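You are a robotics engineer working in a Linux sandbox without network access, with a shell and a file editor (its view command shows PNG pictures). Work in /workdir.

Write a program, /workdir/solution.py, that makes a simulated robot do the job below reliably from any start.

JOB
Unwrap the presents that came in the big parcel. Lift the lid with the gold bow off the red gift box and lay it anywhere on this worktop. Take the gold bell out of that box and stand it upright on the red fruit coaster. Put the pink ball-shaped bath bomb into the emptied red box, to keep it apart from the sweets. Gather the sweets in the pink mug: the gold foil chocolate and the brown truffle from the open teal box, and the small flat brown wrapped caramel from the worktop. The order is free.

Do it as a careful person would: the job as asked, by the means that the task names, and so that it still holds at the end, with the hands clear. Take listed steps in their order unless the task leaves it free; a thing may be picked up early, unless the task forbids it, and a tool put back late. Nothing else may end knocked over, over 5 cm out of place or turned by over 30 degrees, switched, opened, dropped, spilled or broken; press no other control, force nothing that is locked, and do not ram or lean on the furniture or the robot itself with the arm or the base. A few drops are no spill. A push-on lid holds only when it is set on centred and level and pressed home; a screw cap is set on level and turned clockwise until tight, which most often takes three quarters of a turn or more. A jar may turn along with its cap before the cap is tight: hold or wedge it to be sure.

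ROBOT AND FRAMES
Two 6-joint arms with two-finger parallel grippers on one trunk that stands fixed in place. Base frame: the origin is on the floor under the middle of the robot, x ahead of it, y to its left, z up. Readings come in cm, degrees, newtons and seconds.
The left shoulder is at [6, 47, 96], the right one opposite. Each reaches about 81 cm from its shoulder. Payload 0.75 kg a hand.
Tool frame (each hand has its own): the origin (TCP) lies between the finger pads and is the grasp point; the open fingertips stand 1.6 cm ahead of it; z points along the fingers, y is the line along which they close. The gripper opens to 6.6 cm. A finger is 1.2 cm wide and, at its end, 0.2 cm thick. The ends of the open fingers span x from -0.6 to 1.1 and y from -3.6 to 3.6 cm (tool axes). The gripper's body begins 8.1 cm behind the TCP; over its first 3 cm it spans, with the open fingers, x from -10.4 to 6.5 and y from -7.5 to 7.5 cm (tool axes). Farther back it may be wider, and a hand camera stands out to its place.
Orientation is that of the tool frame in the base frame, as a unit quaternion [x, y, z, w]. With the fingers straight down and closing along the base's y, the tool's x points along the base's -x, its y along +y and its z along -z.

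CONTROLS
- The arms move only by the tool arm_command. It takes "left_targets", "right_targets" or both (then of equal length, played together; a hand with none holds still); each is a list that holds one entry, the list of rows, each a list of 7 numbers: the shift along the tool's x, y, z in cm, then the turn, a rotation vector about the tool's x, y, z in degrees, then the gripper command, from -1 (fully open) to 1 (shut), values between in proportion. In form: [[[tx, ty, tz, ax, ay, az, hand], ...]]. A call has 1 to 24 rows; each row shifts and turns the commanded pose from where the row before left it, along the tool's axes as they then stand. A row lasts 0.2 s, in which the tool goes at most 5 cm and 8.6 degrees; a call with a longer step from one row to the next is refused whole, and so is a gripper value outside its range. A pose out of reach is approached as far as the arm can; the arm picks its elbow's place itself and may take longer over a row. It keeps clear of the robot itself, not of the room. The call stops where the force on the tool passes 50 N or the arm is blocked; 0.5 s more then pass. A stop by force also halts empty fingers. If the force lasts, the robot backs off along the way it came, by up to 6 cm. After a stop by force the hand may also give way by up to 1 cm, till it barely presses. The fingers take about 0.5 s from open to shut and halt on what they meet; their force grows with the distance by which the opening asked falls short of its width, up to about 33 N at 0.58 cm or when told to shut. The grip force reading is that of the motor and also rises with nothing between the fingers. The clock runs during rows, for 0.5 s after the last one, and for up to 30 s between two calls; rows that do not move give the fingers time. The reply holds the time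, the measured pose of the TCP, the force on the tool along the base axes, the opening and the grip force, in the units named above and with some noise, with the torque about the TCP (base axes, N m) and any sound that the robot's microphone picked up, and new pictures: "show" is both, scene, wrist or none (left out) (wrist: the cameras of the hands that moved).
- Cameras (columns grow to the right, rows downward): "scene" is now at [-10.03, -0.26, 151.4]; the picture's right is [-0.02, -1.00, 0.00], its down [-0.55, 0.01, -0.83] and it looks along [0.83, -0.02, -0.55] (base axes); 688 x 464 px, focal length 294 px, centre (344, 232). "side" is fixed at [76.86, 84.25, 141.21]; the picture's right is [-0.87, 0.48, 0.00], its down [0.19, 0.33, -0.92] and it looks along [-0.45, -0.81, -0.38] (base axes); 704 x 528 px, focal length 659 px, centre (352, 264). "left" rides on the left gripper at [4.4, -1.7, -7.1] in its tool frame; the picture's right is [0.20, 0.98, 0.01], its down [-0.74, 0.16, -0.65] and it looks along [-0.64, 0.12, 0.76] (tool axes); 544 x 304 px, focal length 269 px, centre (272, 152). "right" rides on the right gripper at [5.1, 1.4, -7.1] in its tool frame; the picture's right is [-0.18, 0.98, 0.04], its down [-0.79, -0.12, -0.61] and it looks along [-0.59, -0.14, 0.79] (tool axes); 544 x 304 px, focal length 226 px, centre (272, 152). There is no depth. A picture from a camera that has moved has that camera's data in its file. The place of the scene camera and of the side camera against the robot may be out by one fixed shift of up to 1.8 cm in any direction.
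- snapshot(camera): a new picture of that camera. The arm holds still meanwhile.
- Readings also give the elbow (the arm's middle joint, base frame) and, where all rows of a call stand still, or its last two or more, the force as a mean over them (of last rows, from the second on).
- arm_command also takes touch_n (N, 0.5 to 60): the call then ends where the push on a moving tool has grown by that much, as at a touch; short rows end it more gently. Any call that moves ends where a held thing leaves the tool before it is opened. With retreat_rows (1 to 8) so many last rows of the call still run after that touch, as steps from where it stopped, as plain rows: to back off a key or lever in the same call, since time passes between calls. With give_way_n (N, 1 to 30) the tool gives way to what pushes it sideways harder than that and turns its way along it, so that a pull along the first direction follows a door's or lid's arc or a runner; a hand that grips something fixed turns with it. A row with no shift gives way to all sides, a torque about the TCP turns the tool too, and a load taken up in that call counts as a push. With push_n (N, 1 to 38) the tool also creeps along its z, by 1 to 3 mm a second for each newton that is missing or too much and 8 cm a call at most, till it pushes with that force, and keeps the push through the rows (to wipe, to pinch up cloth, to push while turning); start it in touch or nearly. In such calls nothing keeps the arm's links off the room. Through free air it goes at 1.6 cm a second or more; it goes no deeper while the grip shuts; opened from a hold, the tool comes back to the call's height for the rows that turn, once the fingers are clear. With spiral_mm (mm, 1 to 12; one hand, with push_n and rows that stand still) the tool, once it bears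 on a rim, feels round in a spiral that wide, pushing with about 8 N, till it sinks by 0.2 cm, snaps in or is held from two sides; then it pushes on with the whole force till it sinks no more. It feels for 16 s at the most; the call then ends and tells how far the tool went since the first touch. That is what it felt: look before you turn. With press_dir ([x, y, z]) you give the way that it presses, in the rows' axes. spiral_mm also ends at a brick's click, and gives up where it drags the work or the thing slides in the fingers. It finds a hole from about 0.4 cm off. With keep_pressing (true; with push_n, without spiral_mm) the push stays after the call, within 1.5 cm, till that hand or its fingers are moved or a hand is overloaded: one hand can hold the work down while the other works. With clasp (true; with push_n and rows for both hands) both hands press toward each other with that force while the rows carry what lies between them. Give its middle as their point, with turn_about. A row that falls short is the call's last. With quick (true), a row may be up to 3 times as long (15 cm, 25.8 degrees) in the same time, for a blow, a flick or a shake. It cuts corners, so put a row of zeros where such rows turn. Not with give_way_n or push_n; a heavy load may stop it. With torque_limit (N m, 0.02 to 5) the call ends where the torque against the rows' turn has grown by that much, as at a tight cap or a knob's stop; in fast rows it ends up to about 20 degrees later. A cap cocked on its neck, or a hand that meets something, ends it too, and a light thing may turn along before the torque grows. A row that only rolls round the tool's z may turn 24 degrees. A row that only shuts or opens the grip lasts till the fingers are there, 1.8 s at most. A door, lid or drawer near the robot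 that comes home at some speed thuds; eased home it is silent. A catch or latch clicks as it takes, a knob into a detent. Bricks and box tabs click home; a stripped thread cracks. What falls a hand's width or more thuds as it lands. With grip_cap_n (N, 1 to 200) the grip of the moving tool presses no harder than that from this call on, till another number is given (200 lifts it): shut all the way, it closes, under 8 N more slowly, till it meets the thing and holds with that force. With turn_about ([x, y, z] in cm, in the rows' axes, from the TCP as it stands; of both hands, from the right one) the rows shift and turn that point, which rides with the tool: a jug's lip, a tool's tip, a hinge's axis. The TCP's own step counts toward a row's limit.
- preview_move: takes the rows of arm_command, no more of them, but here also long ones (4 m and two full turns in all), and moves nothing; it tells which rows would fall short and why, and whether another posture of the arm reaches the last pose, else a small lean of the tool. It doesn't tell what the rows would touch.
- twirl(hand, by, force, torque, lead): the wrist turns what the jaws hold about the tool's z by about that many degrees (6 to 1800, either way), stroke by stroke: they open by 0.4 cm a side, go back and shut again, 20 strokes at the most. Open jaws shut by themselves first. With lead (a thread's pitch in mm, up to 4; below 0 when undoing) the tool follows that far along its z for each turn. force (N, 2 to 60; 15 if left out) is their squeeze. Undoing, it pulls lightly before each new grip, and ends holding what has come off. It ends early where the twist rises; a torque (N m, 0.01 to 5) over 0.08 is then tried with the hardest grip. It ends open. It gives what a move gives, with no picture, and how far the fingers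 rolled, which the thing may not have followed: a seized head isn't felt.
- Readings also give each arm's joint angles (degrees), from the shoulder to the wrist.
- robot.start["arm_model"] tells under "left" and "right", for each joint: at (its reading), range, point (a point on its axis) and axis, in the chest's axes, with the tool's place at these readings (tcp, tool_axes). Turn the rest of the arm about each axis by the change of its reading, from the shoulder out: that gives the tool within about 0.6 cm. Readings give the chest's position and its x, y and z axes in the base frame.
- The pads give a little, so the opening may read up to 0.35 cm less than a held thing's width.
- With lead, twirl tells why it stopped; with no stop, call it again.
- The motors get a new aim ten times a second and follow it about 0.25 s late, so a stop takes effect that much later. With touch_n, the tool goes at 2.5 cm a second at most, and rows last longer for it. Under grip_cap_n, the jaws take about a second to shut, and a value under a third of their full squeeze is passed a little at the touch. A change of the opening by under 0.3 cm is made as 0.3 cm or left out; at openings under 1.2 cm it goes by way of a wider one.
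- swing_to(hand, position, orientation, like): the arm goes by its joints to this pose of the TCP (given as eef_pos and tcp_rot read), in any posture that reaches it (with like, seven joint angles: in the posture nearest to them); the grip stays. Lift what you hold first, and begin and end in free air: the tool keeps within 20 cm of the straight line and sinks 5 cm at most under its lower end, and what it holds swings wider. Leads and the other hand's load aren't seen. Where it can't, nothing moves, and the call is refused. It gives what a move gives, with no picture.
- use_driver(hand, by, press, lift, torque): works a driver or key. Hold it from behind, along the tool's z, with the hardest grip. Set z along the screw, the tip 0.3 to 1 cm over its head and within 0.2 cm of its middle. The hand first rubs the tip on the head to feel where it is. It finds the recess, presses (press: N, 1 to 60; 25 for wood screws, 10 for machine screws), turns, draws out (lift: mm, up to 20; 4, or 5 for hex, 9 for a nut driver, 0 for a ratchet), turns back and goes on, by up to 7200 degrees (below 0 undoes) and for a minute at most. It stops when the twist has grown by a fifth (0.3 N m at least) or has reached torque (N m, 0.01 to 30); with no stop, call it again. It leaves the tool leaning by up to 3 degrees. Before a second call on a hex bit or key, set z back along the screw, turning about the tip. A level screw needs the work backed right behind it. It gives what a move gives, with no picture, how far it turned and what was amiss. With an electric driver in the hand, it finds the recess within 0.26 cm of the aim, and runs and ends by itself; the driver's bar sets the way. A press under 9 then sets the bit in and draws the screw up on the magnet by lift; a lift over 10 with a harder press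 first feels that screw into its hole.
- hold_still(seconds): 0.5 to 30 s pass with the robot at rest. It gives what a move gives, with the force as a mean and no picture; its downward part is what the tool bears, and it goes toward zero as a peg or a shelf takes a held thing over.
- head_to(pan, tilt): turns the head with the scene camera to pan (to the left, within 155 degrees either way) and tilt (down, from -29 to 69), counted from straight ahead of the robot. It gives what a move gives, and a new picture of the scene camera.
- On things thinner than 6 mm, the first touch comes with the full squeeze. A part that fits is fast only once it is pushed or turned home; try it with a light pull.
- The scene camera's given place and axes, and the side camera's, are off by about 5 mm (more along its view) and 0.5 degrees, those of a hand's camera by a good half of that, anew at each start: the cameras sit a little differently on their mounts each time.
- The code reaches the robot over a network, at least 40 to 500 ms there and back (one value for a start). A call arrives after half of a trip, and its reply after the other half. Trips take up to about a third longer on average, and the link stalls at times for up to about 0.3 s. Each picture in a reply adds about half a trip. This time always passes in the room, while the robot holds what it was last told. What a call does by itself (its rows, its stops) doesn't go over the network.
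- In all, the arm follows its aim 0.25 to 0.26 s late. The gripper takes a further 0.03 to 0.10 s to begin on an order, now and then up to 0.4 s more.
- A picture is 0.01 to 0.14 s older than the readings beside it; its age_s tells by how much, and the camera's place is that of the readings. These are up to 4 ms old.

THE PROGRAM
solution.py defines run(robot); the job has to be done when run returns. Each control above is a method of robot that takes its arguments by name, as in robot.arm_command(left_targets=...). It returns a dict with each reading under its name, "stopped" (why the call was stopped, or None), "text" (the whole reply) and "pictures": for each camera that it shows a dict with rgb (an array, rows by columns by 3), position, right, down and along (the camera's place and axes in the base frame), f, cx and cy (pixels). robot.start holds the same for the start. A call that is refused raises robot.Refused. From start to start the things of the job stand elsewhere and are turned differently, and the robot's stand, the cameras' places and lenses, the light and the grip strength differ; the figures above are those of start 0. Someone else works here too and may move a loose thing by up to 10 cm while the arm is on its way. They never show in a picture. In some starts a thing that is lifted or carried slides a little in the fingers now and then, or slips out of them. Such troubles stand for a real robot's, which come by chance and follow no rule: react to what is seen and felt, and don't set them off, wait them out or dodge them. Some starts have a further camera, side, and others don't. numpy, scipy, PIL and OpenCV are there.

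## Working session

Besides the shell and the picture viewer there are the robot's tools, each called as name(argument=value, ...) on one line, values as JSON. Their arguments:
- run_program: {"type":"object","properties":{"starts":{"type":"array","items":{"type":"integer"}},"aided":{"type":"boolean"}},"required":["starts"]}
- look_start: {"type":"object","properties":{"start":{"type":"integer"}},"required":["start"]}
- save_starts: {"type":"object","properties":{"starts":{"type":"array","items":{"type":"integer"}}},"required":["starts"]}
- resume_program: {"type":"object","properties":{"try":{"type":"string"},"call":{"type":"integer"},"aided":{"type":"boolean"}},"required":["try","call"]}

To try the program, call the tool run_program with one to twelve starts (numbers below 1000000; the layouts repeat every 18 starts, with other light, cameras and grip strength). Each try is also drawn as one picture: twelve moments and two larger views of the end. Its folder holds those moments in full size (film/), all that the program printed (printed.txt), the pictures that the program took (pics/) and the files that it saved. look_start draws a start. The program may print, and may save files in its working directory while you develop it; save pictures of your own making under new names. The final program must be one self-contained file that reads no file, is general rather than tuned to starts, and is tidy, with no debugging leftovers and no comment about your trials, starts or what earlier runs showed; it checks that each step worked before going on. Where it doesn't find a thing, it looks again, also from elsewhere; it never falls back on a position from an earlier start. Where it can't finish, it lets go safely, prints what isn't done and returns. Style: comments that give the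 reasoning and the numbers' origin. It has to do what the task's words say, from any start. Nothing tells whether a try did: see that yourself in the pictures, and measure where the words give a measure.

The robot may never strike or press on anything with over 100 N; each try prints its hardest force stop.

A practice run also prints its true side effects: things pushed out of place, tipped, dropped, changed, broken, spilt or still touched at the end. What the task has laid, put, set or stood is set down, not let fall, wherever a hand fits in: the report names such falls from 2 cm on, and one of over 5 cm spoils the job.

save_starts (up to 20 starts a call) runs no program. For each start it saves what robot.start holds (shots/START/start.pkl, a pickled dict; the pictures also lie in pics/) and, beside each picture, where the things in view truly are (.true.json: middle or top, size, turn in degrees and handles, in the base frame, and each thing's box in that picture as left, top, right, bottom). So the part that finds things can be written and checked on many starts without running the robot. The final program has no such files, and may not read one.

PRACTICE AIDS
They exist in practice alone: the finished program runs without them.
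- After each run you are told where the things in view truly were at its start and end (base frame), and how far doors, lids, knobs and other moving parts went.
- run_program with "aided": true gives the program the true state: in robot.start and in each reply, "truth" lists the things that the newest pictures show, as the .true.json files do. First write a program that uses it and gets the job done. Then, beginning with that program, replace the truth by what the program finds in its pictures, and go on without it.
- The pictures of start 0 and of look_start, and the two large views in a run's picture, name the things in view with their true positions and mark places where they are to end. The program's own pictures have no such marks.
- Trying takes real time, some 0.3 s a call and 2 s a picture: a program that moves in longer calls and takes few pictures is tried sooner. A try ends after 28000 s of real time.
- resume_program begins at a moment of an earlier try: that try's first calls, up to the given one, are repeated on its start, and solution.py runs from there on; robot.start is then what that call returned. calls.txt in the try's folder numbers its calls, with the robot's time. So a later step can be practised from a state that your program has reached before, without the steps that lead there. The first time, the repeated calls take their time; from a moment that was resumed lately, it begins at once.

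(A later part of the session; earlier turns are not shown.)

```bash
cd /workdir && cat src/c_vision.py
```

```text
# ------------------------------------------------------------------------------ estimation, vision

class Belief:
    """A Gaussian over named groups of unknowns."""

    def __init__(self):
        self.mean, self.cov, self.slots = np.zeros(0), np.zeros((0, 0)), {}

    def __getitem__(self, name):
        return self.mean[self.slots[name]]

    def set(self, name, mean, spread):
        """Add a group, or start it afresh."""
        if name not in self.slots:
            self.slots[name] = len(self.mean) + np.arange(len(mean))
            self.mean, self.cov = np.pad(self.mean, (0, len(mean))), np.pad(self.cov, (0, len(mean)))
        at = self.slots[name]
        self.mean[at] = mean
        self.cov[at, :] = self.cov[:, at] = 0
        self.loosen(name, spread)

    def loosen(self, name, spread):
        at = self.slots[name]
        self.cov[at, at] += np.square(spread)

    def saved(self):
        return self.mean.copy(), self.cov.copy()

    def restore(self, saved):
        self.mean, self.cov = (part.copy() for part in saved)

    def spread(self, name):
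        return np.sqrt(np.diag(self.cov)[self.slots[name]])

    def pick(self, name):
        return np.eye(len(self.mean))[self.slots[name]]

    def condition(self, h, change, cov):
        """Take in that the quantities h @ mean have changed by so much and now have this covariance."""
        prior = h @ self.cov @ h.T
        gain = np.linalg.solve(prior, h @ self.cov).T
        self.mean = self.mean + gain @ change
        self.cov = self.cov - gain @ (prior - cov) @ gain.T
        self.cov = (self.cov + self.cov.T) / 2


def robust_fit(residuals, u, prior_info, noise, cutoff):
    """Gauss-Newton from u, with a prior about zero and Cauchy weights. Gives u and its covariance."""
    for _ in range(4):
        r = residuals(u)
        jacobian = np.stack([(residuals(u + 1e-3 * step) - r) / 1e-3 for step in np.eye(len(u))], 1)
        weights = 1 / (1 + (r / cutoff) ** 2) / noise ** 2
        cov = np.linalg.inv(prior_info + jacobian.T @ (jacobian * weights[:, None]))
        u = u - cov @ (prior_info @ u + jacobian.T @ (weights * r))
    return u, cov


def sample(image, uv):
    """The image at the pixels uv (any leading shape); 0 outside it."""
    flat = uv.reshape(-1, 2).astype(np.float32)
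    rows = np.pad(flat, ((0, 256 - len(flat) % 256), (0, 0))).reshape(-1, 256, 2)
    values = cv2.remap(image.astype(np.float32, copy=False), rows, None, cv2.INTER_LINEAR)
    return values.reshape(-1, *image.shape[2:])[:len(flat)].reshape(uv.shape[:-1] + image.shape[2:])


def blurred(image, sigma):
    return cv2.GaussianBlur(image.astype(np.float32), (0, 0), sigma)


def disc(radius):
    return cv2.getStructuringElement(cv2.MORPH_ELLIPSE, (2 * int(radius) + 1,) * 2)


def grown(mask, radius):
    return cv2.dilate(mask.astype(np.uint8), disc(radius)) > 0


def closed(mask, radius):
    return cv2.morphologyEx(mask.astype(np.uint8), cv2.MORPH_CLOSE, disc(radius)) > 0


def plugged(mask, area):
    """The mask without its holes of up to that many pixels."""
    holes = ndimage.label(~mask)[0]
    return mask | (np.bincount(holes.ravel()) < area)[holes]


def filled(shape, polygons, origin=(0, 0)):
    mask = np.zeros(shape, np.uint8)
    for polygon in polygons:
        cv2.fillConvexPoly(mask, np.round((polygon - origin) * 4).astype(np.int32), 1, shift=2)
    return mask > 0


def hull(uv):
    return cv2.convexHull(uv.astype(np.float32), returnPoints=False)[:, 0]


def outline_points(parts, project):
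    """Points of the parts that lie on their common outline, their pixels and the outward normals."""
    pixels = [project(part) for part in parts]
    rings = [hull(uv) for uv in pixels]
    points, normals = [], []
    for k, (part, uv, ring) in enumerate(zip(parts, pixels, rings)):
        after = np.roll(ring, -1)
        sides = uv[after] - uv[ring]
        marks = np.r_[0, np.cumsum(length(sides))]
        at = np.interp(np.arange(0.5, 96) / 96 * marks[-1], marks, np.arange(len(marks)))
        i, t = at.astype(int), (at % 1)[:, None]
        normal = sides[i, ::-1] * [1, -1] / length(sides[i])[:, None]
        normal *= np.sign(np.sum(normal * (uv[ring[i]] - uv.mean(0)), 1))[:, None]
        point = part[ring[i]] * (1 - t) + part[after[i]] * t
        others = [pixels[j][rings[j]].astype(np.float32) for j in range(len(parts)) if j != k]
        outer = [all(cv2.pointPolygonTest(other, tuple(map(float, p)), False) < 0 for other in others)
                 for p in project(point)]
        points.append(point[outer])
        normals.append(normal[outer])
    points = np.vstack(points)
    return points, project(points), np.vstack(normals)


class View:
    """One picture, with what is needed to tell where its camera truly was."""

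    def __init__(self, camera, picture, belief, arms):
        self.camera, self.belief, self.f = camera, belief, picture["f"]
        self.rgb = np.ascontiguousarray(picture["rgb"])
        self.shape = self.rgb.shape[:2]
        self.centre = np.array([picture["cx"], picture["cy"]]) - 0.5
        u, _, vt = np.linalg.svd(np.stack([picture["right"], picture["down"], picture["along"]], 1))
        self.given = np.array(picture["position"], float), u @ vt
        self.postures = {side: (arm.motors, arm.gap, arm.load) for side, arm in arms.items()}
        if camera in arms:
            arm = arms[camera]
            self.given = arm.read_axes.T @ (self.given[0] - arm.read_p), arm.read_axes.T @ self.given[1]
        self.smooth = blurred(self.rgb, 0.8)
        self.masks = {}
        self.glimpses = {}  # where things seem to be that were sought here
        self.refresh()

    def mount(self, calibration):
        """The camera's place and axes on what carries it."""
        return self.given[0] + calibration[-6:-3], self.given[1] @ rotation(calibration[-3:])

    def pose_for(self, calibration):
        position, axes = self.mount(calibration)
        if self.camera in self.postures:
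            q = self.postures[self.camera][0]
            p, tool, _ = forward(self.camera, q + joint_error(self.camera, q, calibration))
            position, axes = p + tool @ position, tool @ axes
        wobble = self.belief["wobble"]
        return position + wobble[:3], rotation(wobble[3:]) @ axes

    def refresh(self):
        self.position, self.axes = self.pose_for(self.belief[self.camera])

    def pose_jacobian(self):
        """How the camera's shift and turn depend on all the unknowns."""
        calibration = self.belief[self.camera]
        poses = [self.pose_for(calibration + 0.01 * step) for step in np.eye(len(calibration))]
        shifts = np.array([p - self.position for p, _ in poses])
        turns = rotation_vector(np.array([axes @ self.axes.T for _, axes in poses]))
        return np.hstack([shifts, turns]).T / 0.01 @ self.belief.pick(self.camera) + self.belief.pick("wobble")

    def depth(self, points):
        return (points - self.position) @ self.axes[:, 2]

    def project(self, points, pose=None):
        position, axes = pose or (self.position, self.axes)
        d = (points - position) @ axes
        return np.clip(d[..., :2] / np.maximum(d[..., 2:], 0.2) * self.f + self.centre, -2e4, 2e4)

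    def clearest_gaze(self):
        """The line of sight, in a hand's own frame, that passes farthest from its fingers and load."""
        room = ndimage.distance_transform_edt(np.pad(~self.robot_cover(), 1))
        row, column = np.unravel_index(room.argmax(), room.shape)
        ray = self.given[1] @ np.r_[[column, row] - self.centre, self.f]
        return ray / length(ray)

    def polygon(self, points):
        """The outline of a convex part, cut off just before the lens."""
        d = self.depth(points) - 0.4
        if d.min() < 0:
            a, b = grid(np.flatnonzero(d > 0), np.flatnonzero(d < 0))
            cuts = points[a] + (points[b] - points[a]) * (d[a] / (d[a] - d[b]))[:, None]
            points = np.vstack([points[d > 0], cuts])
        uv = self.project(points)
        return uv[hull(uv)]

    def cover(self, parts):
        return filled(self.shape, [self.polygon(part) for part in parts if self.depth(part).max() > 0.5])

    def robot_cover(self):
        """The pixels that the robot's own arms and their loads hide."""
        parts = []
        for side, (q, gap, load) in self.postures.items():
            p, tool, elbow = forward(side, q + joint_error(side, q, self.belief[side]))
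            parts += [p + part @ tool.T for part in hand_parts(gap) + (load.parts if load else [])]
            if side != self.camera:
                joint = square(7.0, -3.5, 3.5)
                parts += [np.vstack([joint + elbow, joint + end]) for end in (SHOULDER[side], p - HAND * tool[:, 2])]
        return grown(self.cover(parts), 4)

    def balance(self, cast):
        """Colours as log ratios to the worktop's, which takes out the light and the camera's cast."""
        logs = np.log(self.smooth + 3) - cast
        self.redness, self.blueness = logs[..., 0] - logs[..., 1], logs[..., 2] - logs[..., 1]
        self.light = logs.mean(2)

    def mask(self, colour):
        if colour not in self.masks:
            self.masks[colour] = self.classify(colour)
        return self.masks[colour]

    def classify(self, colour):
        """The bounds lie midway between the clusters that these goods form in such log ratios."""
        a, b = self.redness, self.blueness
        if colour == "red":
            return closed((a > 0.45) & (b < 0.62 * a), 1)
        if colour == "gold":
            return (b < -0.22) & (a < 0.35) & (self.light > 0.2)
        if colour == "red with gold":
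            return closed(self.mask("red") | self.mask("gold") & closed(self.mask("red"), 14), 2)
        if colour == "green or blue":
            return (a < -0.05) & (np.hypot(a, b) > 0.2)
        if colour == "teal":
            return plugged((a < -0.28) & (b > -0.35) & (b < 0.5), 6000)
        if colour == "foil":
            # It mirrors the teal box as green, but never shows blue.
            behind = np.median(b[self.mask("teal")]) if self.mask("teal").any() else 0.1
            return grown(plugged(closed(blurred(b, 1) < min(-0.15, behind - 0.24), 3), 600), 1)
        if colour in ("cocoa", "cocoa on teal"):
            least = 0.1 if colour == "cocoa" else -0.27
            return grown(plugged(blurred(a, 1.5) > least, 600), 2)
        if colour == "pink":
            return (a > 0.15) & (a < 0.75) & (b > a - 0.75) & (a + b > 0.22)
        if colour == "rosy":
            return a + b > 0.1
        if colour == "pale":
            return (b > 0.04) & np.where(self.light > 0.65, a < 0.45, (a + b > 0.17) & (a < 0.3) & (self.light > -0.2))
        if colour == "pale on red":
            return plugged(closed((blurred(b - a, 2) > 0.08) & (self.light > 0), 4), 600)
        if colour == "colourful":
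            return closed(np.hypot(a, b) > 0.33, 2)
        if colour == "brass or wood":
            return plugged((a > 0.05) & (a < 0.65) & (b < -0.06) & (a - b > 0.26), 400)
        if colour == "wood on red":
            # In the shade only the box's red light falls on it. A glint on the brass looks alike, but has a white core.
            shade = np.clip(-self.light - 0.1, 0, 1.1)
            wood = (a > 0.05) & (a < 0.6 + 0.6 * shade) & (b < 0.1 * shade - 0.04)
            return plugged(wood, 400) & ~grown((a < 0.04) & (self.light > 0.8), 6)
        if colour == "brownish":
            return a - b > 0.09
        if colour == "dull":
            return (np.hypot(a, b) < 0.65) & (self.light < 0.75)
        if colour == "bare":
            return self.bare()
        return self.mottled()

    def bare(self):
        """Even patches that are largely of the worktop's colour, which takes in its shadows and glare."""
        light = blurred(self.light, 1)
        tint = np.hypot(blurred(self.redness, 2), blurred(self.blueness, 2))
        edges = np.hypot(*np.gradient(light)) > 0.07
        patches = ndimage.label(~grown(self.mask("mottled") | edges, 1) & self.clear & (tint < 0.4))[0].ravel()
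        sizes = np.bincount(patches)
        typical = np.bincount(patches, ((tint < 0.17) & (np.abs(light + 0.1) < 0.55)).ravel())
        good = (typical > 0.25 * sizes) & (sizes > 150)
        return closed((good[patches] & (patches > 0)).reshape(self.shape), 2)

    @property
    def scale(self):
        """About how many pixels a cm of the worktop takes."""
        return np.clip(self.f / (self.position[2] - self.belief["worktop"][0]), 4, 22)

    def flanked(self, known):
        """What has an upright edge within 6 cm on both sides, and what has one and is hidden on the other.

        Of a glass or a grey cup, little else shows.
        """
        uv = np.moveaxis(np.indices(self.shape)[::-1], 0, 2)
        # All upright lines run toward the point below the lens.
        along = uv - self.project(self.position - UP)
        along /= length(along)[..., None] + 1e-6
        across, slope = along[..., ::-1] * [1, -1], np.dstack(np.gradient(self.light)[::-1])
        upright = np.abs(np.sum(slope * across, 2)) - 1.3 * np.abs(np.sum(slope * along, 2))
        layers = np.dstack([blurred(np.clip(upright, -0.06, 0.06) * known, 3) > 0.012, known]).astype(np.float32)
        sides = np.array([[sample(layers, uv + sign * step * across) > 0 for step in np.arange(0, 6 * self.scale, 4)]
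                          for sign in (-1, 1)])
        edged, hidden = sides[..., 0].any(1), ~sides[..., 1].all(1)
        return edged.all(0), (edged & hidden[::-1]).any(0)

    def mottled(self):
        """Where light and tint vary within 4 cm far more than on the worktop, as on crumpled foil."""
        scale = self.scale
        values = np.dstack([60 * self.light, 150 * self.redness, 150 * self.blueness])
        values = np.clip(128 + values, 0, 255).astype(np.uint8)
        level = cv2.medianBlur(values, 2 * int(1.9 * scale) + 1)
        # The camera's own grain counts for more in the dark.
        grain = cv2.absdiff(values, level) * np.exp(0.5 * np.clip((level[..., :1] - 128.0) / 60, -2, 0.7))
        plain = self.clear & (np.hypot(self.redness, self.blueness) < 0.2) & (np.abs(self.light) < 0.7)
        grain /= 0.5 + (np.median(blurred(grain, 0.2 * scale)[plain], 0) if plain.sum() > 500 else 2.5)
        busy = np.minimum(grain[..., 0], 3) + np.minimum(length(grain[..., 1:]) / 1.5, 3)
        busy = plugged(closed(blurred(busy, 0.2 * scale) > 3.3, 0.4 * scale), 6 * scale ** 2)
        return ~grown(~busy, 0.2 * scale + 0.5) | (np.hypot(self.redness, self.blueness) > 0.5)

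    def mask_edges(self, mask, uv, normals, reach):
        """How far along each normal the mask ends; nan where it does not."""
        t = np.arange(-reach - 1.5, reach + 1.6, 0.5)
        inside = sample(mask, uv[:, None] + t[:, None] * normals[:, None]) > 0.5
        ends = inside[:, 3:-3] & ~inside[:, 4:-2] & inside[:, :-6] & ~inside[:, 6:]
        t = t[3:-3] + 0.25
        return np.where(ends.any(1), t[np.where(ends, np.abs(t), np.inf).argmin(1)], np.nan)

    def contrast_edges(self, uv, normals):
        """How far along each normal the colour changes fastest, close by; nan where it is even."""
        t = np.arange(-3.5, 3.6, 0.25)
        colours = sample(self.smooth, uv[:, None] + t[:, None] * normals[:, None])
        change, t = length(colours[:, 4:] - colours[:, :-4]), t[2:-2]
        crest = np.maximum(change - 0.8 * change.max(1, keepdims=True), 0) + 1e-9
        clear = (change.max(1) > 3) & (np.abs(t[change.argmax(1)]) < 2.6)
        return np.where(clear, crest @ t / crest.sum(1), np.nan)


class Sighting:
    """How well a thing in a given state explains the pixels of its colour in a view."""

    def __init__(self, view, kind, state, worktop, evidence):
        self.state, self.score, self.fill, self.seen = state, -1.0, 0.0, 0.0
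        parts = [placed(part, state, worktop) for part in kind.parts]
        if min(view.depth(part).min() for part in parts) < 2:
            return
        polygons = [view.polygon(part) for part in parts]
        corners = np.vstack(polygons)
        area = cv2.contourArea(corners[hull(corners)].astype(np.float32))
        rim = int(np.clip(0.1 * np.sqrt(area), 2, 8))
        x0, y0 = np.clip(corners.min(0) - rim - 2, 0, view.shape[::-1]).astype(int)
        x1, y1 = np.clip(corners.max(0) + rim + 3, 0, view.shape[::-1]).astype(int)
        if x1 <= x0 or y1 <= y0:
            return
        mask, known = (pixels[y0:y1, x0:x1] for pixels in evidence)
        body = filled(mask.shape, polygons, (x0, y0))
        self.seen = min(np.count_nonzero(body & known) / area, 1)
        if kind.hollow is not None:
            mouth = view.polygon(placed(kind.hollow, state, worktop))
            body &= ~filled(mask.shape, [mouth], (x0, y0))
            area = max(area - cv2.contourArea(mouth.astype(np.float32)), 0.1 * area)
        # Strong colours bleed by a pixel or two.
        near, far = (cv2.dilate(body.astype(np.uint8), np.ones((2 * r + 1,) * 2, np.uint8)) for r in (1, rim + 1))
        around = far > near
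        shown, hits = np.count_nonzero(body & known), np.count_nonzero(body & known & mask)
        self.fill, spill = hits / max(shown, 1), np.count_nonzero(around & known & mask)
        self.score = (1.6 * hits - 0.6 * shown - (0.18 if kind.ragged else 0.27) * np.sqrt(area) / rim * spill) / area
        for part, colour, least in kind.marks:
            spot = filled(mask.shape, [view.polygon(placed(part, state, worktop))], (x0, y0)) & known
            share = np.count_nonzero(spot & view.mask(colour)[y0:y1, x0:x1]) / max(spot.sum(), 1)
            self.score -= 0.8 * max(1 - share / least, 0) * self.seen * spot.any()
```

```bash
cd /workdir && cat src/d_world.py
```

```text
# ----------------------------------------------------------------------------------------- world

# The part of the room that the arms can reach, as a grid of 1 cm.
CELLS = np.stack(np.meshgrid(np.arange(10.0, 90.0), np.arange(-100.0, 100.0), indexing="ij"), -1)
REACHABLE = np.any([length(CELLS - shoulder[:2]) < 81 for shoulder in SHOULDER.values()], 0)
TALLEST = 25  # kitchen clutter is no taller than a litre carton


def cell_values(table, places):
    """A table over CELLS, read at these places."""
    return sample(table, (places[..., :2] - CELLS[0, 0])[..., ::-1])


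class Clutter:
    """All that is not part of the job: space is taken unless views see bare worktop through it."""

    def __init__(self):
        self.voxels = block(CELLS[:, 0, 0], CELLS[0, :, 1], np.arange(TALLEST)).reshape(*CELLS.shape[:2], -1, 3)
        self.votes = np.zeros(self.voxels.shape[:3] + (3,), np.float32)
        self.free = np.zeros(CELLS.shape[:2], bool)
        self.open = np.zeros(CELLS.shape[:2])  # 0 under clutter, 1 on the rest of the worktop, between these beyond it
        self.set_heights(np.full(CELLS.shape[:2], TALLEST) * (CELLS[..., 0] > 25))

    def vote(self, view, known, worktop):
        flanked, doubtful = view.flanked(known)
        bare = view.mask("bare") & ~flanked
        ballots = np.dstack([bare & ~doubtful, ~bare, flanked]) & known[..., None]
        self.votes += sample(ballots, view.project(self.voxels + worktop * UP))

    def rebuild(self, explained):
        """Turn the votes into heights, leaving out the cells that the job's own things explain."""
        bare, taken, flanked = np.moveaxis(self.votes, 3, 0)
        # Where half of the views show upright edges on both sides, 3 to 6 cm up, stands a glass at least, 10 cm tall.
        glass = (flanked - 0.45 * (bare + taken))[..., 3:7].mean(2) > 0.3
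        glass = grown(ndimage.binary_opening(glass & ~explained, np.ones((4, 4))), 1)
        ground = ndimage.median_filter(bare[..., 0] > 0.4 * taken[..., 0], 3) & ~glass
        on_worktop = CELLS[..., 0] > self.front_edge(ground)
        self.free = ground & on_worktop
        self.open = np.where(on_worktop, ground | explained, 0.6)
        solid = (bare <= 0.4 * taken) & (taken[..., :1] > 0.5) | glass[..., None] & (np.arange(TALLEST) <= 10)
        self.set_heights(ndimage.grey_opening(np.cumprod(solid, 2).sum(2) * on_worktop * ~explained, 3))

    @staticmethod
    def front_edge(ground):
        """For each y, the x of the line with most bare cells behind it and fewest before it."""
        xs, slopes = grid(np.arange(15, 36, 0.5), np.linspace(-0.2, 0.2, 41))
        ys = CELLS[0, :, 1]
        lines = np.stack(np.broadcast_arrays(xs[:, None] + slopes[:, None] * ys, ys), -1)
        step = sum(np.sign(d) * cell_values(ground, lines + [d, 0]).sum(1) for d in (-2, -1, 1, 2))
        return lines[step.argmax(), :, 0]

    def set_heights(self, heights):
        self.heights = heights
        solid = np.arange(TALLEST + 8) < heights[..., None]
        self.field = ndimage.distance_transform_edt(~solid) - ndimage.distance_transform_edt(solid) - 0.5

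    def distance(self, points, worktop):
        index = np.rint(points - [*CELLS[0, 0], worktop]).astype(int)
        return self.field[tuple(np.moveaxis(np.clip(index, 0, np.array(self.field.shape) - 1), -1, 0))]


class World:
    """What is known about the worktop, and the looking that keeps it true."""

    def __init__(self, robot):
        self.robot, self.belief = robot, Belief()
        # Spreads: joint offsets and sag that give the stated 2 to 6 degrees; the stated mounts.
        for side in SHOULDER:
            self.belief.set(side, np.zeros(16), [1.2, 1.2, 1.2, 3, 2.5, 3, 0.7, 0.7, 1, 1] + [0.35] * 6)
        self.belief.set("scene", np.zeros(6), [1.0] * 3 + [0.5] * 3)
        self.belief.set("wobble", np.zeros(6), np.ones(6))
        # A kitchen worktop is some 90 cm high; the pictures tell the rest.
        self.belief.set("worktop", [91.0], [2.0])
        self.arms = {side: Arm(robot, side, self.belief) for side in SHOULDER}
        self.standing = set()  # the things whose places are known
        self.seen = set()  # those measured in the latest view
        self.blocked = []  # tool poses on the way to which a hand was held up
        self.casts, self.clutter = {}, Clutter()

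    @property
    def worktop(self):
        return self.belief["worktop"][0]

    def at(self, name, point=(0, 0, 0)):
        return placed(np.asarray(point, float), self.belief[name], self.worktop)

    def middle(self, name):
        return self.at(name, KINDS[name].middle)

    def parts(self, name):
        return [self.at(name, part) for part in KINDS[name].parts + KINDS[name].extras]

    def put(self, name, state, spread):
        """Note that a thing now stands about there, to within spread cm."""
        kind = KINDS[name]
        self.belief.set(name, state, [spread, spread, 0.05, 20 if kind.period else 0.01] + [kind.size_spread] * 2)
        self.standing.add(name)

    def nudge(self, vessel):
        """Note that the fingers may have brushed this vessel."""
        if vessel:
            self.belief.loosen(vessel, [0.4, 0.4, 0, 3 if KINDS[vessel].period else 0, 0, 0])

    def picture(self, camera):
        return View(camera, self.robot.snapshot(camera=camera)["pictures"][camera], self.belief, self.arms)

    def learn_cast(self, views):
        """The worktop's colour in one camera: most of the darker pixels at its level show it."""
        logs = []
        for view in views:
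            uv = view.project(np.c_[CELLS[18:60, 40:160].reshape(-1, 2), np.full(42 * 120, self.worktop)])
            logs.append(np.log(sample(view.smooth, uv)[sample(~view.robot_cover(), uv) > 0.99] + 3))
        logs = np.vstack(logs)
        logs = logs[np.hypot(logs[:, 0] - logs[:, 1], logs[:, 2] - logs[:, 1]) < 0.75]
        light = logs.mean(1)
        logs = logs[light < np.percentile(light, 20) + 0.7]
        self.casts[views[0].camera] = np.median(logs - logs.mean(1, keepdims=True), 0) + np.median(logs.mean(1))

    def learn_mount(self, views):
        """Where a hand's camera sits, from the fingertips, which stay sharp in a mean of its views."""
        view, side = views[0], views[0].camera
        image = blurred(np.mean([v.rgb.max(2) for v in views], 0), 1)
        tips = [finger_slice(0, view.postures[side][1], sign) for sign in (-1, 1)]
        h = self.belief.pick(side)[-6:]
        info, u = np.linalg.inv(h @ self.belief.cov @ h.T), np.zeros(6)

        def project(points, change):
            return view.project(points, view.mount(self.belief[side][-6:] + change))

        for reach in (25, 18, 10, 6, 3):
            points, uv, normals = outline_points(tips, lambda p: project(p, u))
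            near_tip = points[:, 2] > -0.6
            points, uv, normals = points[near_tip], uv[near_tip], normals[near_tip]
            t = np.arange(-reach - 1, reach + 1.1, 0.25)
            shades = np.log(sample(image, uv[:, None] + t[:, None] * normals[:, None]) + 10)
            edges = uv + t[4:-4][(shades[:, 8:] - shades[:, :-8]).argmax(1), None] * normals
            u, cov = robust_fit(lambda c: np.sum((project(points, c) - edges) * normals, 1), u, info,
                                2.5, reach / 4)
        self.belief.condition(h, u, cov)

    def enter(self, view):
        """Make a view ready for fitting. Play in the joints gives each one a small error of its own."""
        self.belief.set("wobble", np.zeros(6), [0.02] * 6 if view.camera == "scene" else [0.1] * 3 + [0.25] * 3)
        view.refresh()
        view.balance(self.casts[view.camera])
        view.clear = ~view.robot_cover()
        turns = view.pose_jacobian()[3:]
        view.spread = np.sqrt(np.diag(turns @ self.belief.cov @ turns.T).max())
        return view

    def vessel_of(self, name):
        """The vessel within whose walls the thing lies, or None."""
        for vessel in self.standing if name in self.standing else ():
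            kind = KINDS[vessel]
            offset = (self.at(name) - self.at(vessel)) @ turn(UP, self.belief[vessel][3])
            if kind.wall and KINDS[name].small and np.abs(offset[:2]).max() < kind.high[0]:
                return vessel
        return None

    def kind(self, name):
        return BOXED_KINDS[name] if name in BOXED_KINDS and self.vessel_of(name) else KINDS[name]

    def evidence(self, view, name):
        """The pixels of a thing's colour, and those that can tell at all: not taken by something else."""
        known, vessel, colour = view.clear, self.vessel_of(name), self.kind(name).colour
        # What stands behind a thing matters only if it can show and be taken for its colour.
        unmistakable = name in self.standing and (vessel or colour in ("teal", "pink", "pale"))
        for other in self.standing - {name}:
            parts = self.parts(other)
            if other == vessel:
                rim = parts[0][parts[0][:, 2] > parts[0][:, 2].max() - 0.01]
                known = known & view.cover([rim + 0.08 * (rim.mean(0) - rim)])
            elif self.vessel_of(other) == name or (name, other) == ("bell", "coaster"):
                continue
            elif (not unmistakable or vessel and self.vessel_of(other) == vessel
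                  or length((self.at(other) - view.position)[:2]) < length((self.at(name) - view.position)[:2])):
                known = known & ~grown(view.cover(parts), 3)
        return view.mask(colour), known

    def climb(self, view, name, state, evidence, step):
        """Shift and turn the thing, in ever smaller steps, to where it best covers its colour."""
        kind = self.kind(name)
        best = Sighting(view, kind, state, self.worktop, evidence)
        moves = np.eye(6)[[0, 1, 3] if kind.period else [0, 1]] * [1, 1, 1, 9, 1, 1]
        while step > 0.1 and best.seen > 0.1:
            tries = [Sighting(view, kind, best.state + sign * step * move, self.worktop, evidence)
                     for move in moves for sign in (-1, 1)]
            better = max(tries, key=lambda s: s.score)
            if better.score > best.score + 1e-3:
                best = better
            else:
                step /= 2
        return best

    def search(self, view, name, state, within):
        """Sightings within that distance of the state's place, the best first."""
        kind, evidence = self.kind(name), self.evidence(view, name)
        corners = square(2 * np.sqrt(kind.high[0] * kind.high[1]), kind.low[2], kind.high[2])
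        places = np.dstack([CELLS, np.full(CELLS.shape[:2], self.worktop + state[2])])[:, :, None] + corners
        uv = view.project(places)
        centre, half = (uv.max(2) + uv.min(2)) / 2, (uv.max(2) - uv.min(2)) / 2 + 1
        sums = cv2.integral((evidence[0] & evidence[1]).astype(np.uint8))

        def count(scale):
            (x0, y0), (x1, y1) = (np.moveaxis(np.clip(centre + s * half, 0, view.shape[::-1]).astype(int), 2, 0)
                                  for s in (-scale, scale))
            return (sums[y1, x1] - sums[y0, x1] - sums[y1, x0] + sums[y0, x0]) / (4 * half.prod(2))

        # A first guess from boxes: full of the colour inside, free of it around.
        guess = count(0.6) / 0.36 - (count(1.3) - count(0.95))
        guess[(view.depth(places).min(2) < 3) | (length(CELLS - state[:2]) > within) | ~REACHABLE] = 0
        peaks = np.argwhere((guess == ndimage.maximum_filter(guess, 3 if kind.high[0] < 2 else 5)) & (guess > 0.2))
        found = []
        for ij in sorted(map(tuple, peaks), key=lambda ij: -guess[ij])[:10 if kind.ragged else 5]:
            turned = [Sighting(view, kind, np.r_[CELLS[ij], state[2], state[3] + yaw, state[4:]], self.worktop,
                               evidence) for yaw in np.arange(-kind.period / 2, kind.period / 2 + 1, 22.5)]
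            found.append(self.climb(view, name, max(turned, key=lambda s: s.score).state, evidence,
                                    max(kind.high[0] / 3, 0.5)))
        return sorted(found, key=lambda s: -s.score)

    def measure(self, view, name, state, evidence):
        """Fit the thing's outline to the view, together with the camera's pose.

        Gives how surprising the result is (a chi square, infinite if it does not fit) and the update.
        """
        kind, belief, worktop = self.kind(name), self.belief, self.worktop
        believed, (mask, known) = belief[name], evidence
        h = np.vstack([view.pose_jacobian(), belief.pick(name)])
        h[8] += belief.pick("worktop")[0]
        # The last unknown is by how many pixels blur lets the outline look too large.
        info = np.diag(np.r_[np.zeros(12), 1 / (3.0 if kind.ragged else 0.4) ** 2])
        info[:12, :12] = np.linalg.inv(h @ belief.cov @ h.T)
        u = np.r_[np.zeros(6), state - believed, 0]
        pixels_per_cm = view.f / view.depth(placed(kind.middle, state, worktop))

        def project(points, u):
            pose = view.position + u[:3], rotation(u[3:6]) @ view.axes
            return view.project(placed(points, believed + u[6:12], worktop), pose)

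        def outline(u, coloured):
            """The outline where it can be seen. Around an opening, the colour ends at the near rim, not the far."""
            points, _, normals = outline_points(kind.parts, lambda p: project(p, u))
            if coloured and kind.hollow is not None:
                points[points[:, 2] > kind.high[2] - 0.01, :2] *= -1
            uv = project(points, u)
            shown = (sample(known, uv + 3 * normals) > 0.99) & (sample(known, uv) > 0.99)
            return points[shown], uv[shown], normals[shown], len(uv)

        for reach in (3 + 0.5 * pixels_per_cm, 2 + 0.2 * pixels_per_cm, 0, 0):
            points, uv, normals, count = outline(u, reach)
            if len(uv) < 16:
                return np.inf, None
            if reach or kind.ragged:
                offsets = view.mask_edges(mask, uv, normals, reach or 2 + 0.4 * pixels_per_cm)
            else:
                offsets = view.contrast_edges(uv, normals)
            edges = uv + np.nan_to_num(offsets)[:, None] * normals
            good = ~np.isnan(offsets) & (sample(known, edges + 3 * normals) > 0.99) & (sample(known, edges) > 0.99)
            if good.sum() < 16:
                return np.inf, None
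            points, edges, normals = points[good], edges[good], normals[good]
            # Errors run alike along an edge: a whole outline counts as 8 readings of 0.4 px and 0.5 mm.
            noise = np.hypot(0.4, (0.25 if kind.ragged else 0.05) * pixels_per_cm) * np.sqrt(count / 8)
            u, cov = robust_fit(lambda u: np.sum((project(points, u) - edges) * normals, 1) + u[12], u, info,
                                noise, max(3 if kind.ragged else 0.8, reach / 3))
        misses = np.abs(np.sum((project(points, u) - edges) * normals, 1) + u[12])
        fitting = np.median(misses) < 1 + (0.3 if kind.ragged else 0.06) * pixels_per_cm
        if fitting and not kind.small:
            # A speckled worktop has edges everywhere; a true outline also runs along the edge of the colour.
            _, uv, normals, _ = outline(u, True)
            reach = 1.5 + 0.12 * pixels_per_cm
            fitting = len(uv) and np.isfinite(view.mask_edges(mask, uv, normals, reach)).mean() > 0.6
        return u @ info @ u if fitting else np.inf, (h, u[:12], cov[:12, :12])

    def track(self, view, name, within=0.0):
        """Update a thing from a view, searching up to that far if it has moved. True if it was measured."""
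        kind, evidence, belief = self.kind(name), self.evidence(view, name), self.belief
        sighting = self.climb(view, name, belief[name], evidence, max(kind.high[0] / 4, 0.4))
        if within and sighting.score < 0.5:
            best = max([sighting] + self.search(view, name, belief[name], within), key=lambda s: s.score)
            if best.score > 0.2:
                view.glimpses[name] = placed(kind.middle, best.state, self.worktop)
            if best.score > 0.45:
                sighting = best
        # A glimpse of a part may refine what is known, but not settle an unknown place or camera.
        known = belief.spread(name)[0] < 1.2 and view.spread < 0.7
        if sighting.fill < 0.6 or sighting.score < (0.2 if known else 0.45):
            return False
        before = belief.saved()
        for moved in (False, True) if sighting.score > 0.45 else (False,):
            if moved:
                self.put(name, sighting.state, 5.0)
            surprise, update = self.measure(view, name, sighting.state, evidence)
            if surprise < 20:
                belief.condition(*update)
                view.refresh()
                if Sighting(view, kind, belief[name], self.worktop, evidence).fill > sighting.fill - 0.25:
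                    return True
            belief.restore(before)
            view.refresh()
        return False

    def as_believed(self, view, name):
        return Sighting(view, self.kind(name), self.belief[name], self.worktop, self.evidence(view, name))

    def gone(self, view, name):
        """Whether the view shows the thing's place, and the thing is not there."""
        sighting = self.as_believed(view, name)
        return sighting.seen > 0.3 and sighting.fill < 0.35

    def calibrate(self, views):
        """Fit the cameras and the things to the first views.

        One bad fit early on would spoil all later ones, so the views are taken in several orders,
        and the outcome is kept that explains them best.
        """
        start, outcomes, random = self.belief.saved(), [], np.random.default_rng(0)
        names = [name for name in KINDS if name in self.standing]
        for _ in range(5):
            self.belief.restore(start)
            for view in map(self.enter, [views[0], *random.permutation(views[1:])]):
                for name in names:
                    self.track(view, name, 4)
            score = sum(max(self.as_believed(view, name).score, 0) for view in map(self.enter, views) for name in names)
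            outcomes.append((score, self.belief.saved()))
        self.belief.restore(max(outcomes, key=lambda outcome: outcome[0])[1])

    def update(self, view, sought=(), within=14.0):
        """Track all things in a view, vessels before their contents. Gives the names of those seen."""
        self.enter(view)
        self.seen = seen = set()
        for name in [name for name in KINDS if name in self.standing]:
            radius = max(self.kind(name).high[1], 1.2)
            if radius * view.f < (6 if name in sought else 7.5) * view.depth(self.middle(name)):
                continue  # too few pixels across to be measured
            contents, before = [n for n in self.standing if self.vessel_of(n) == name], self.belief[name]
            if self.track(view, name, within * (name in sought)):
                seen.add(name)
            moved = self.belief[name] - before
            for inside in contents if length(moved[:2]) > 1.5 else ():
                self.put(inside, self.belief[inside] + moved * [1, 1, 0, 0, 0, 0], 2.0)
        things = view.cover([part for name in self.standing for part in self.parts(name)])
        self.clutter.vote(view, view.clear & ~grown(things, 4), self.worktop)
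        return seen

    def sweets_in_mug(self, view):
        """The square cm in the mug that are redder and that are yellower than its lining, and that hide its wall."""
        self.enter(view)
        mouth = view.cover([self.at("mug", lathe([(MUG_RADIUS - 0.8, MUG_HEIGHT)]))]) & view.clear
        if not mouth.any():
            return np.zeros(3)
        lining = mouth & (view.light >= np.median(view.light[mouth]))
        a, b = (blurred(tint, 1.5)[mouth] - np.median(tint[lining]) for tint in (view.redness, view.blueness))
        # The caramel may mirror the lining's own colour, but it leans high up on the smooth wall.
        wall = mouth & ~view.cover([self.at("mug", lathe([(MUG_RADIUS - 0.2, 2.0)]))])
        areas = np.array([np.sum(a > 0.11), np.sum(b < -0.35), np.sum(wall & view.mask("mottled"))])
        return areas * (view.depth(self.at("mug", 2 * UP)) / view.f) ** 2

    def candidates(self, views, name, near=(0, 0), within=np.inf):
        """States in which the thing may stand on the worktop; first the one on which most views agree."""
        self.standing.discard(name)
        start, ragged = np.r_[near[:2], 0, 0, 1, 1.0], KINDS[name].ragged
        states = [s.state for view in map(self.enter, views)
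                  for s in self.search(view, name, start, within)[:4 if ragged else 2] if s.score > 0.35]
        votes = np.zeros(len(states))
        for view in views:
            evidence = self.evidence(view, name)
            for i, state in enumerate(states):
                # Many an edge looks mottled, but only what lies flat is at the very same place in all views.
                s = self.climb(view, name, state, evidence, 0.0 if ragged else 1.0)
                score = max(s.score if length(s.state[:2] - state[:2]) < 6 else -1, -0.4 * s.seen)
                # Squared, since a thing of like colour fits fairly from all sides, but well from none.
                votes[i] += score * abs(score) - 0.12 * s.seen
        for i, state in enumerate(states if ragged else ()):
            # It also has bare worktop all around it.
            around = placed(lathe([(1, 0)]) * (KINDS[name].high + 2.5), state, self.worktop)
            votes[i] += 2 * (cell_values(self.clutter.open, around).mean() - 0.8)
        chosen = []
        for i in np.argsort(-votes):
            if votes[i] > 0.15 and all(length((states[i] - state)[:2]) > 3 for state in chosen):
                chosen.append(states[i])
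        return chosen

    def discover(self, views, *names):
        """Note each thing that is still missing at its likeliest place, if it has one."""
        for name in names:
            for state in () if name in self.standing else self.candidates(views, name)[:1]:
                self.put(name, state, 10.0)

    def orient(self, views, name):
        """Outlines do not tell how the lid's flat ribbon and the mug's handle lie; their colours do."""
        if name == "mug":
            parts, colour, turns = [MUG_HANDLE], "pink", np.arange(0, 360, 10)
        elif name in ("gift", "lid"):
            parts = [block((-0.5, 0.5), ends, KINDS[name].high[2:]) for ends in ((-6.5, -4.5), (4.5, 6.5))]
            colour, turns = "gold", np.array([0, 90])
        else:
            return
        votes = np.zeros(len(turns))
        for view in map(self.enter, views):
            known = self.evidence(view, name)[1] & ~(grown(view.cover(self.parts(name)[:1]), 3) & (name == "mug"))
            # Seen from the side, the handle is mostly hole.
            worth = known * (view.mask(colour) - 0.2)
            votes += [worth[view.cover([self.at(name, part @ turn(UP, -a)) for part in parts])].sum() for a in turns]
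        self.belief.mean[self.belief.slots[name][3]] += turns[votes.argmax()]

    def distance(self, name, points, padding=None):
        """From the points to a thing, taken as solid down to the worktop; or to its walls, padded outward."""
        kind, state = KINDS[name], self.belief[name]
        local, distances = (points - self.at(name)) @ turn(UP, state[3]), []
        for part in kind.parts + kind.extras:
            low, high = part.min(0) * state[[4, 4, 5]], part.max(0) * state[[4, 4, 5]]
            if kind.period or part is MUG_HANDLE:
                beside = np.maximum(*(np.maximum(low[i] - local[..., i], local[..., i] - high[i]) for i in (0, 1)))
            else:
                beside = np.hypot(local[..., 0], local[..., 1]) - high[0]
            if padding is not None and part is kind.parts[0]:
                beside = np.maximum(-beside - kind.wall, beside - padding)
            above = local[..., 2] - high[2]
            distances.append(np.where((beside > 0) & (above > 0), np.hypot(beside, above), np.maximum(beside, above)))
        return np.min(distances, 0)

    def footprints(self, margin, ignore=None):
        cells = np.dstack([CELLS, np.full(CELLS.shape[:2], self.worktop)])
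        return np.any([self.distance(name, cells) < margin for name in self.standing - {ignore}], 0)

    def remap(self):
        self.clutter.rebuild(self.footprints(1.5))

    def free_radius(self, ignore=None):
        """For each cell, how far around it the worktop is known to be bare."""
        return ndimage.distance_transform_edt(self.clutter.free & ~self.footprints(1.0, ignore)) - 0.5

    def clearances(self, arm, q, gap, load=None, ignore=None, vessel=None):
        """For each posture, the room between the arm and each obstacle: clutter, worktop, things."""
        p, tool, elbow = forward(arm.side, q)
        spheres = hand_spheres(gap, arm.lens)
        if load:
            spheres = np.vstack([spheres, np.pad(load.points, ((0, 0), (0, 1)))])
        wrist = p - HAND * tool[..., 2]
        links = np.stack([wrist + t * (elbow - wrist) for t in np.linspace(0, 1, 6)], 1)
        points = np.concatenate([p[:, None] + spheres[:, :3] @ np.swapaxes(tool, 1, 2), links], 1)
        radii = np.r_[spheres[:, 3], np.full(6, 4.0)]
        rooms = [(self.clutter.distance(points, self.worktop) - radii).min(1),
                 (points[..., 2] - radii)[:, radii > 0].min(1) - self.worktop]
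        # The fingers and the load belong inside the vessel, so for them its outside counts as wall.
        padding = np.broadcast_to(np.where(radii > 0, 0.7, 3.0), points.shape[:2])
        for name in self.standing - {ignore, load and load.name}:
            near = length(points - self.middle(name)) < length(KINDS[name].high) + 5 + radii
            distances = np.full(near.shape, 9.0)
            distances[near] = self.distance(name, points[near], padding[near] if name == vessel else None)
            rooms.append((distances - radii).min(1))
        return np.array(rooms)
```

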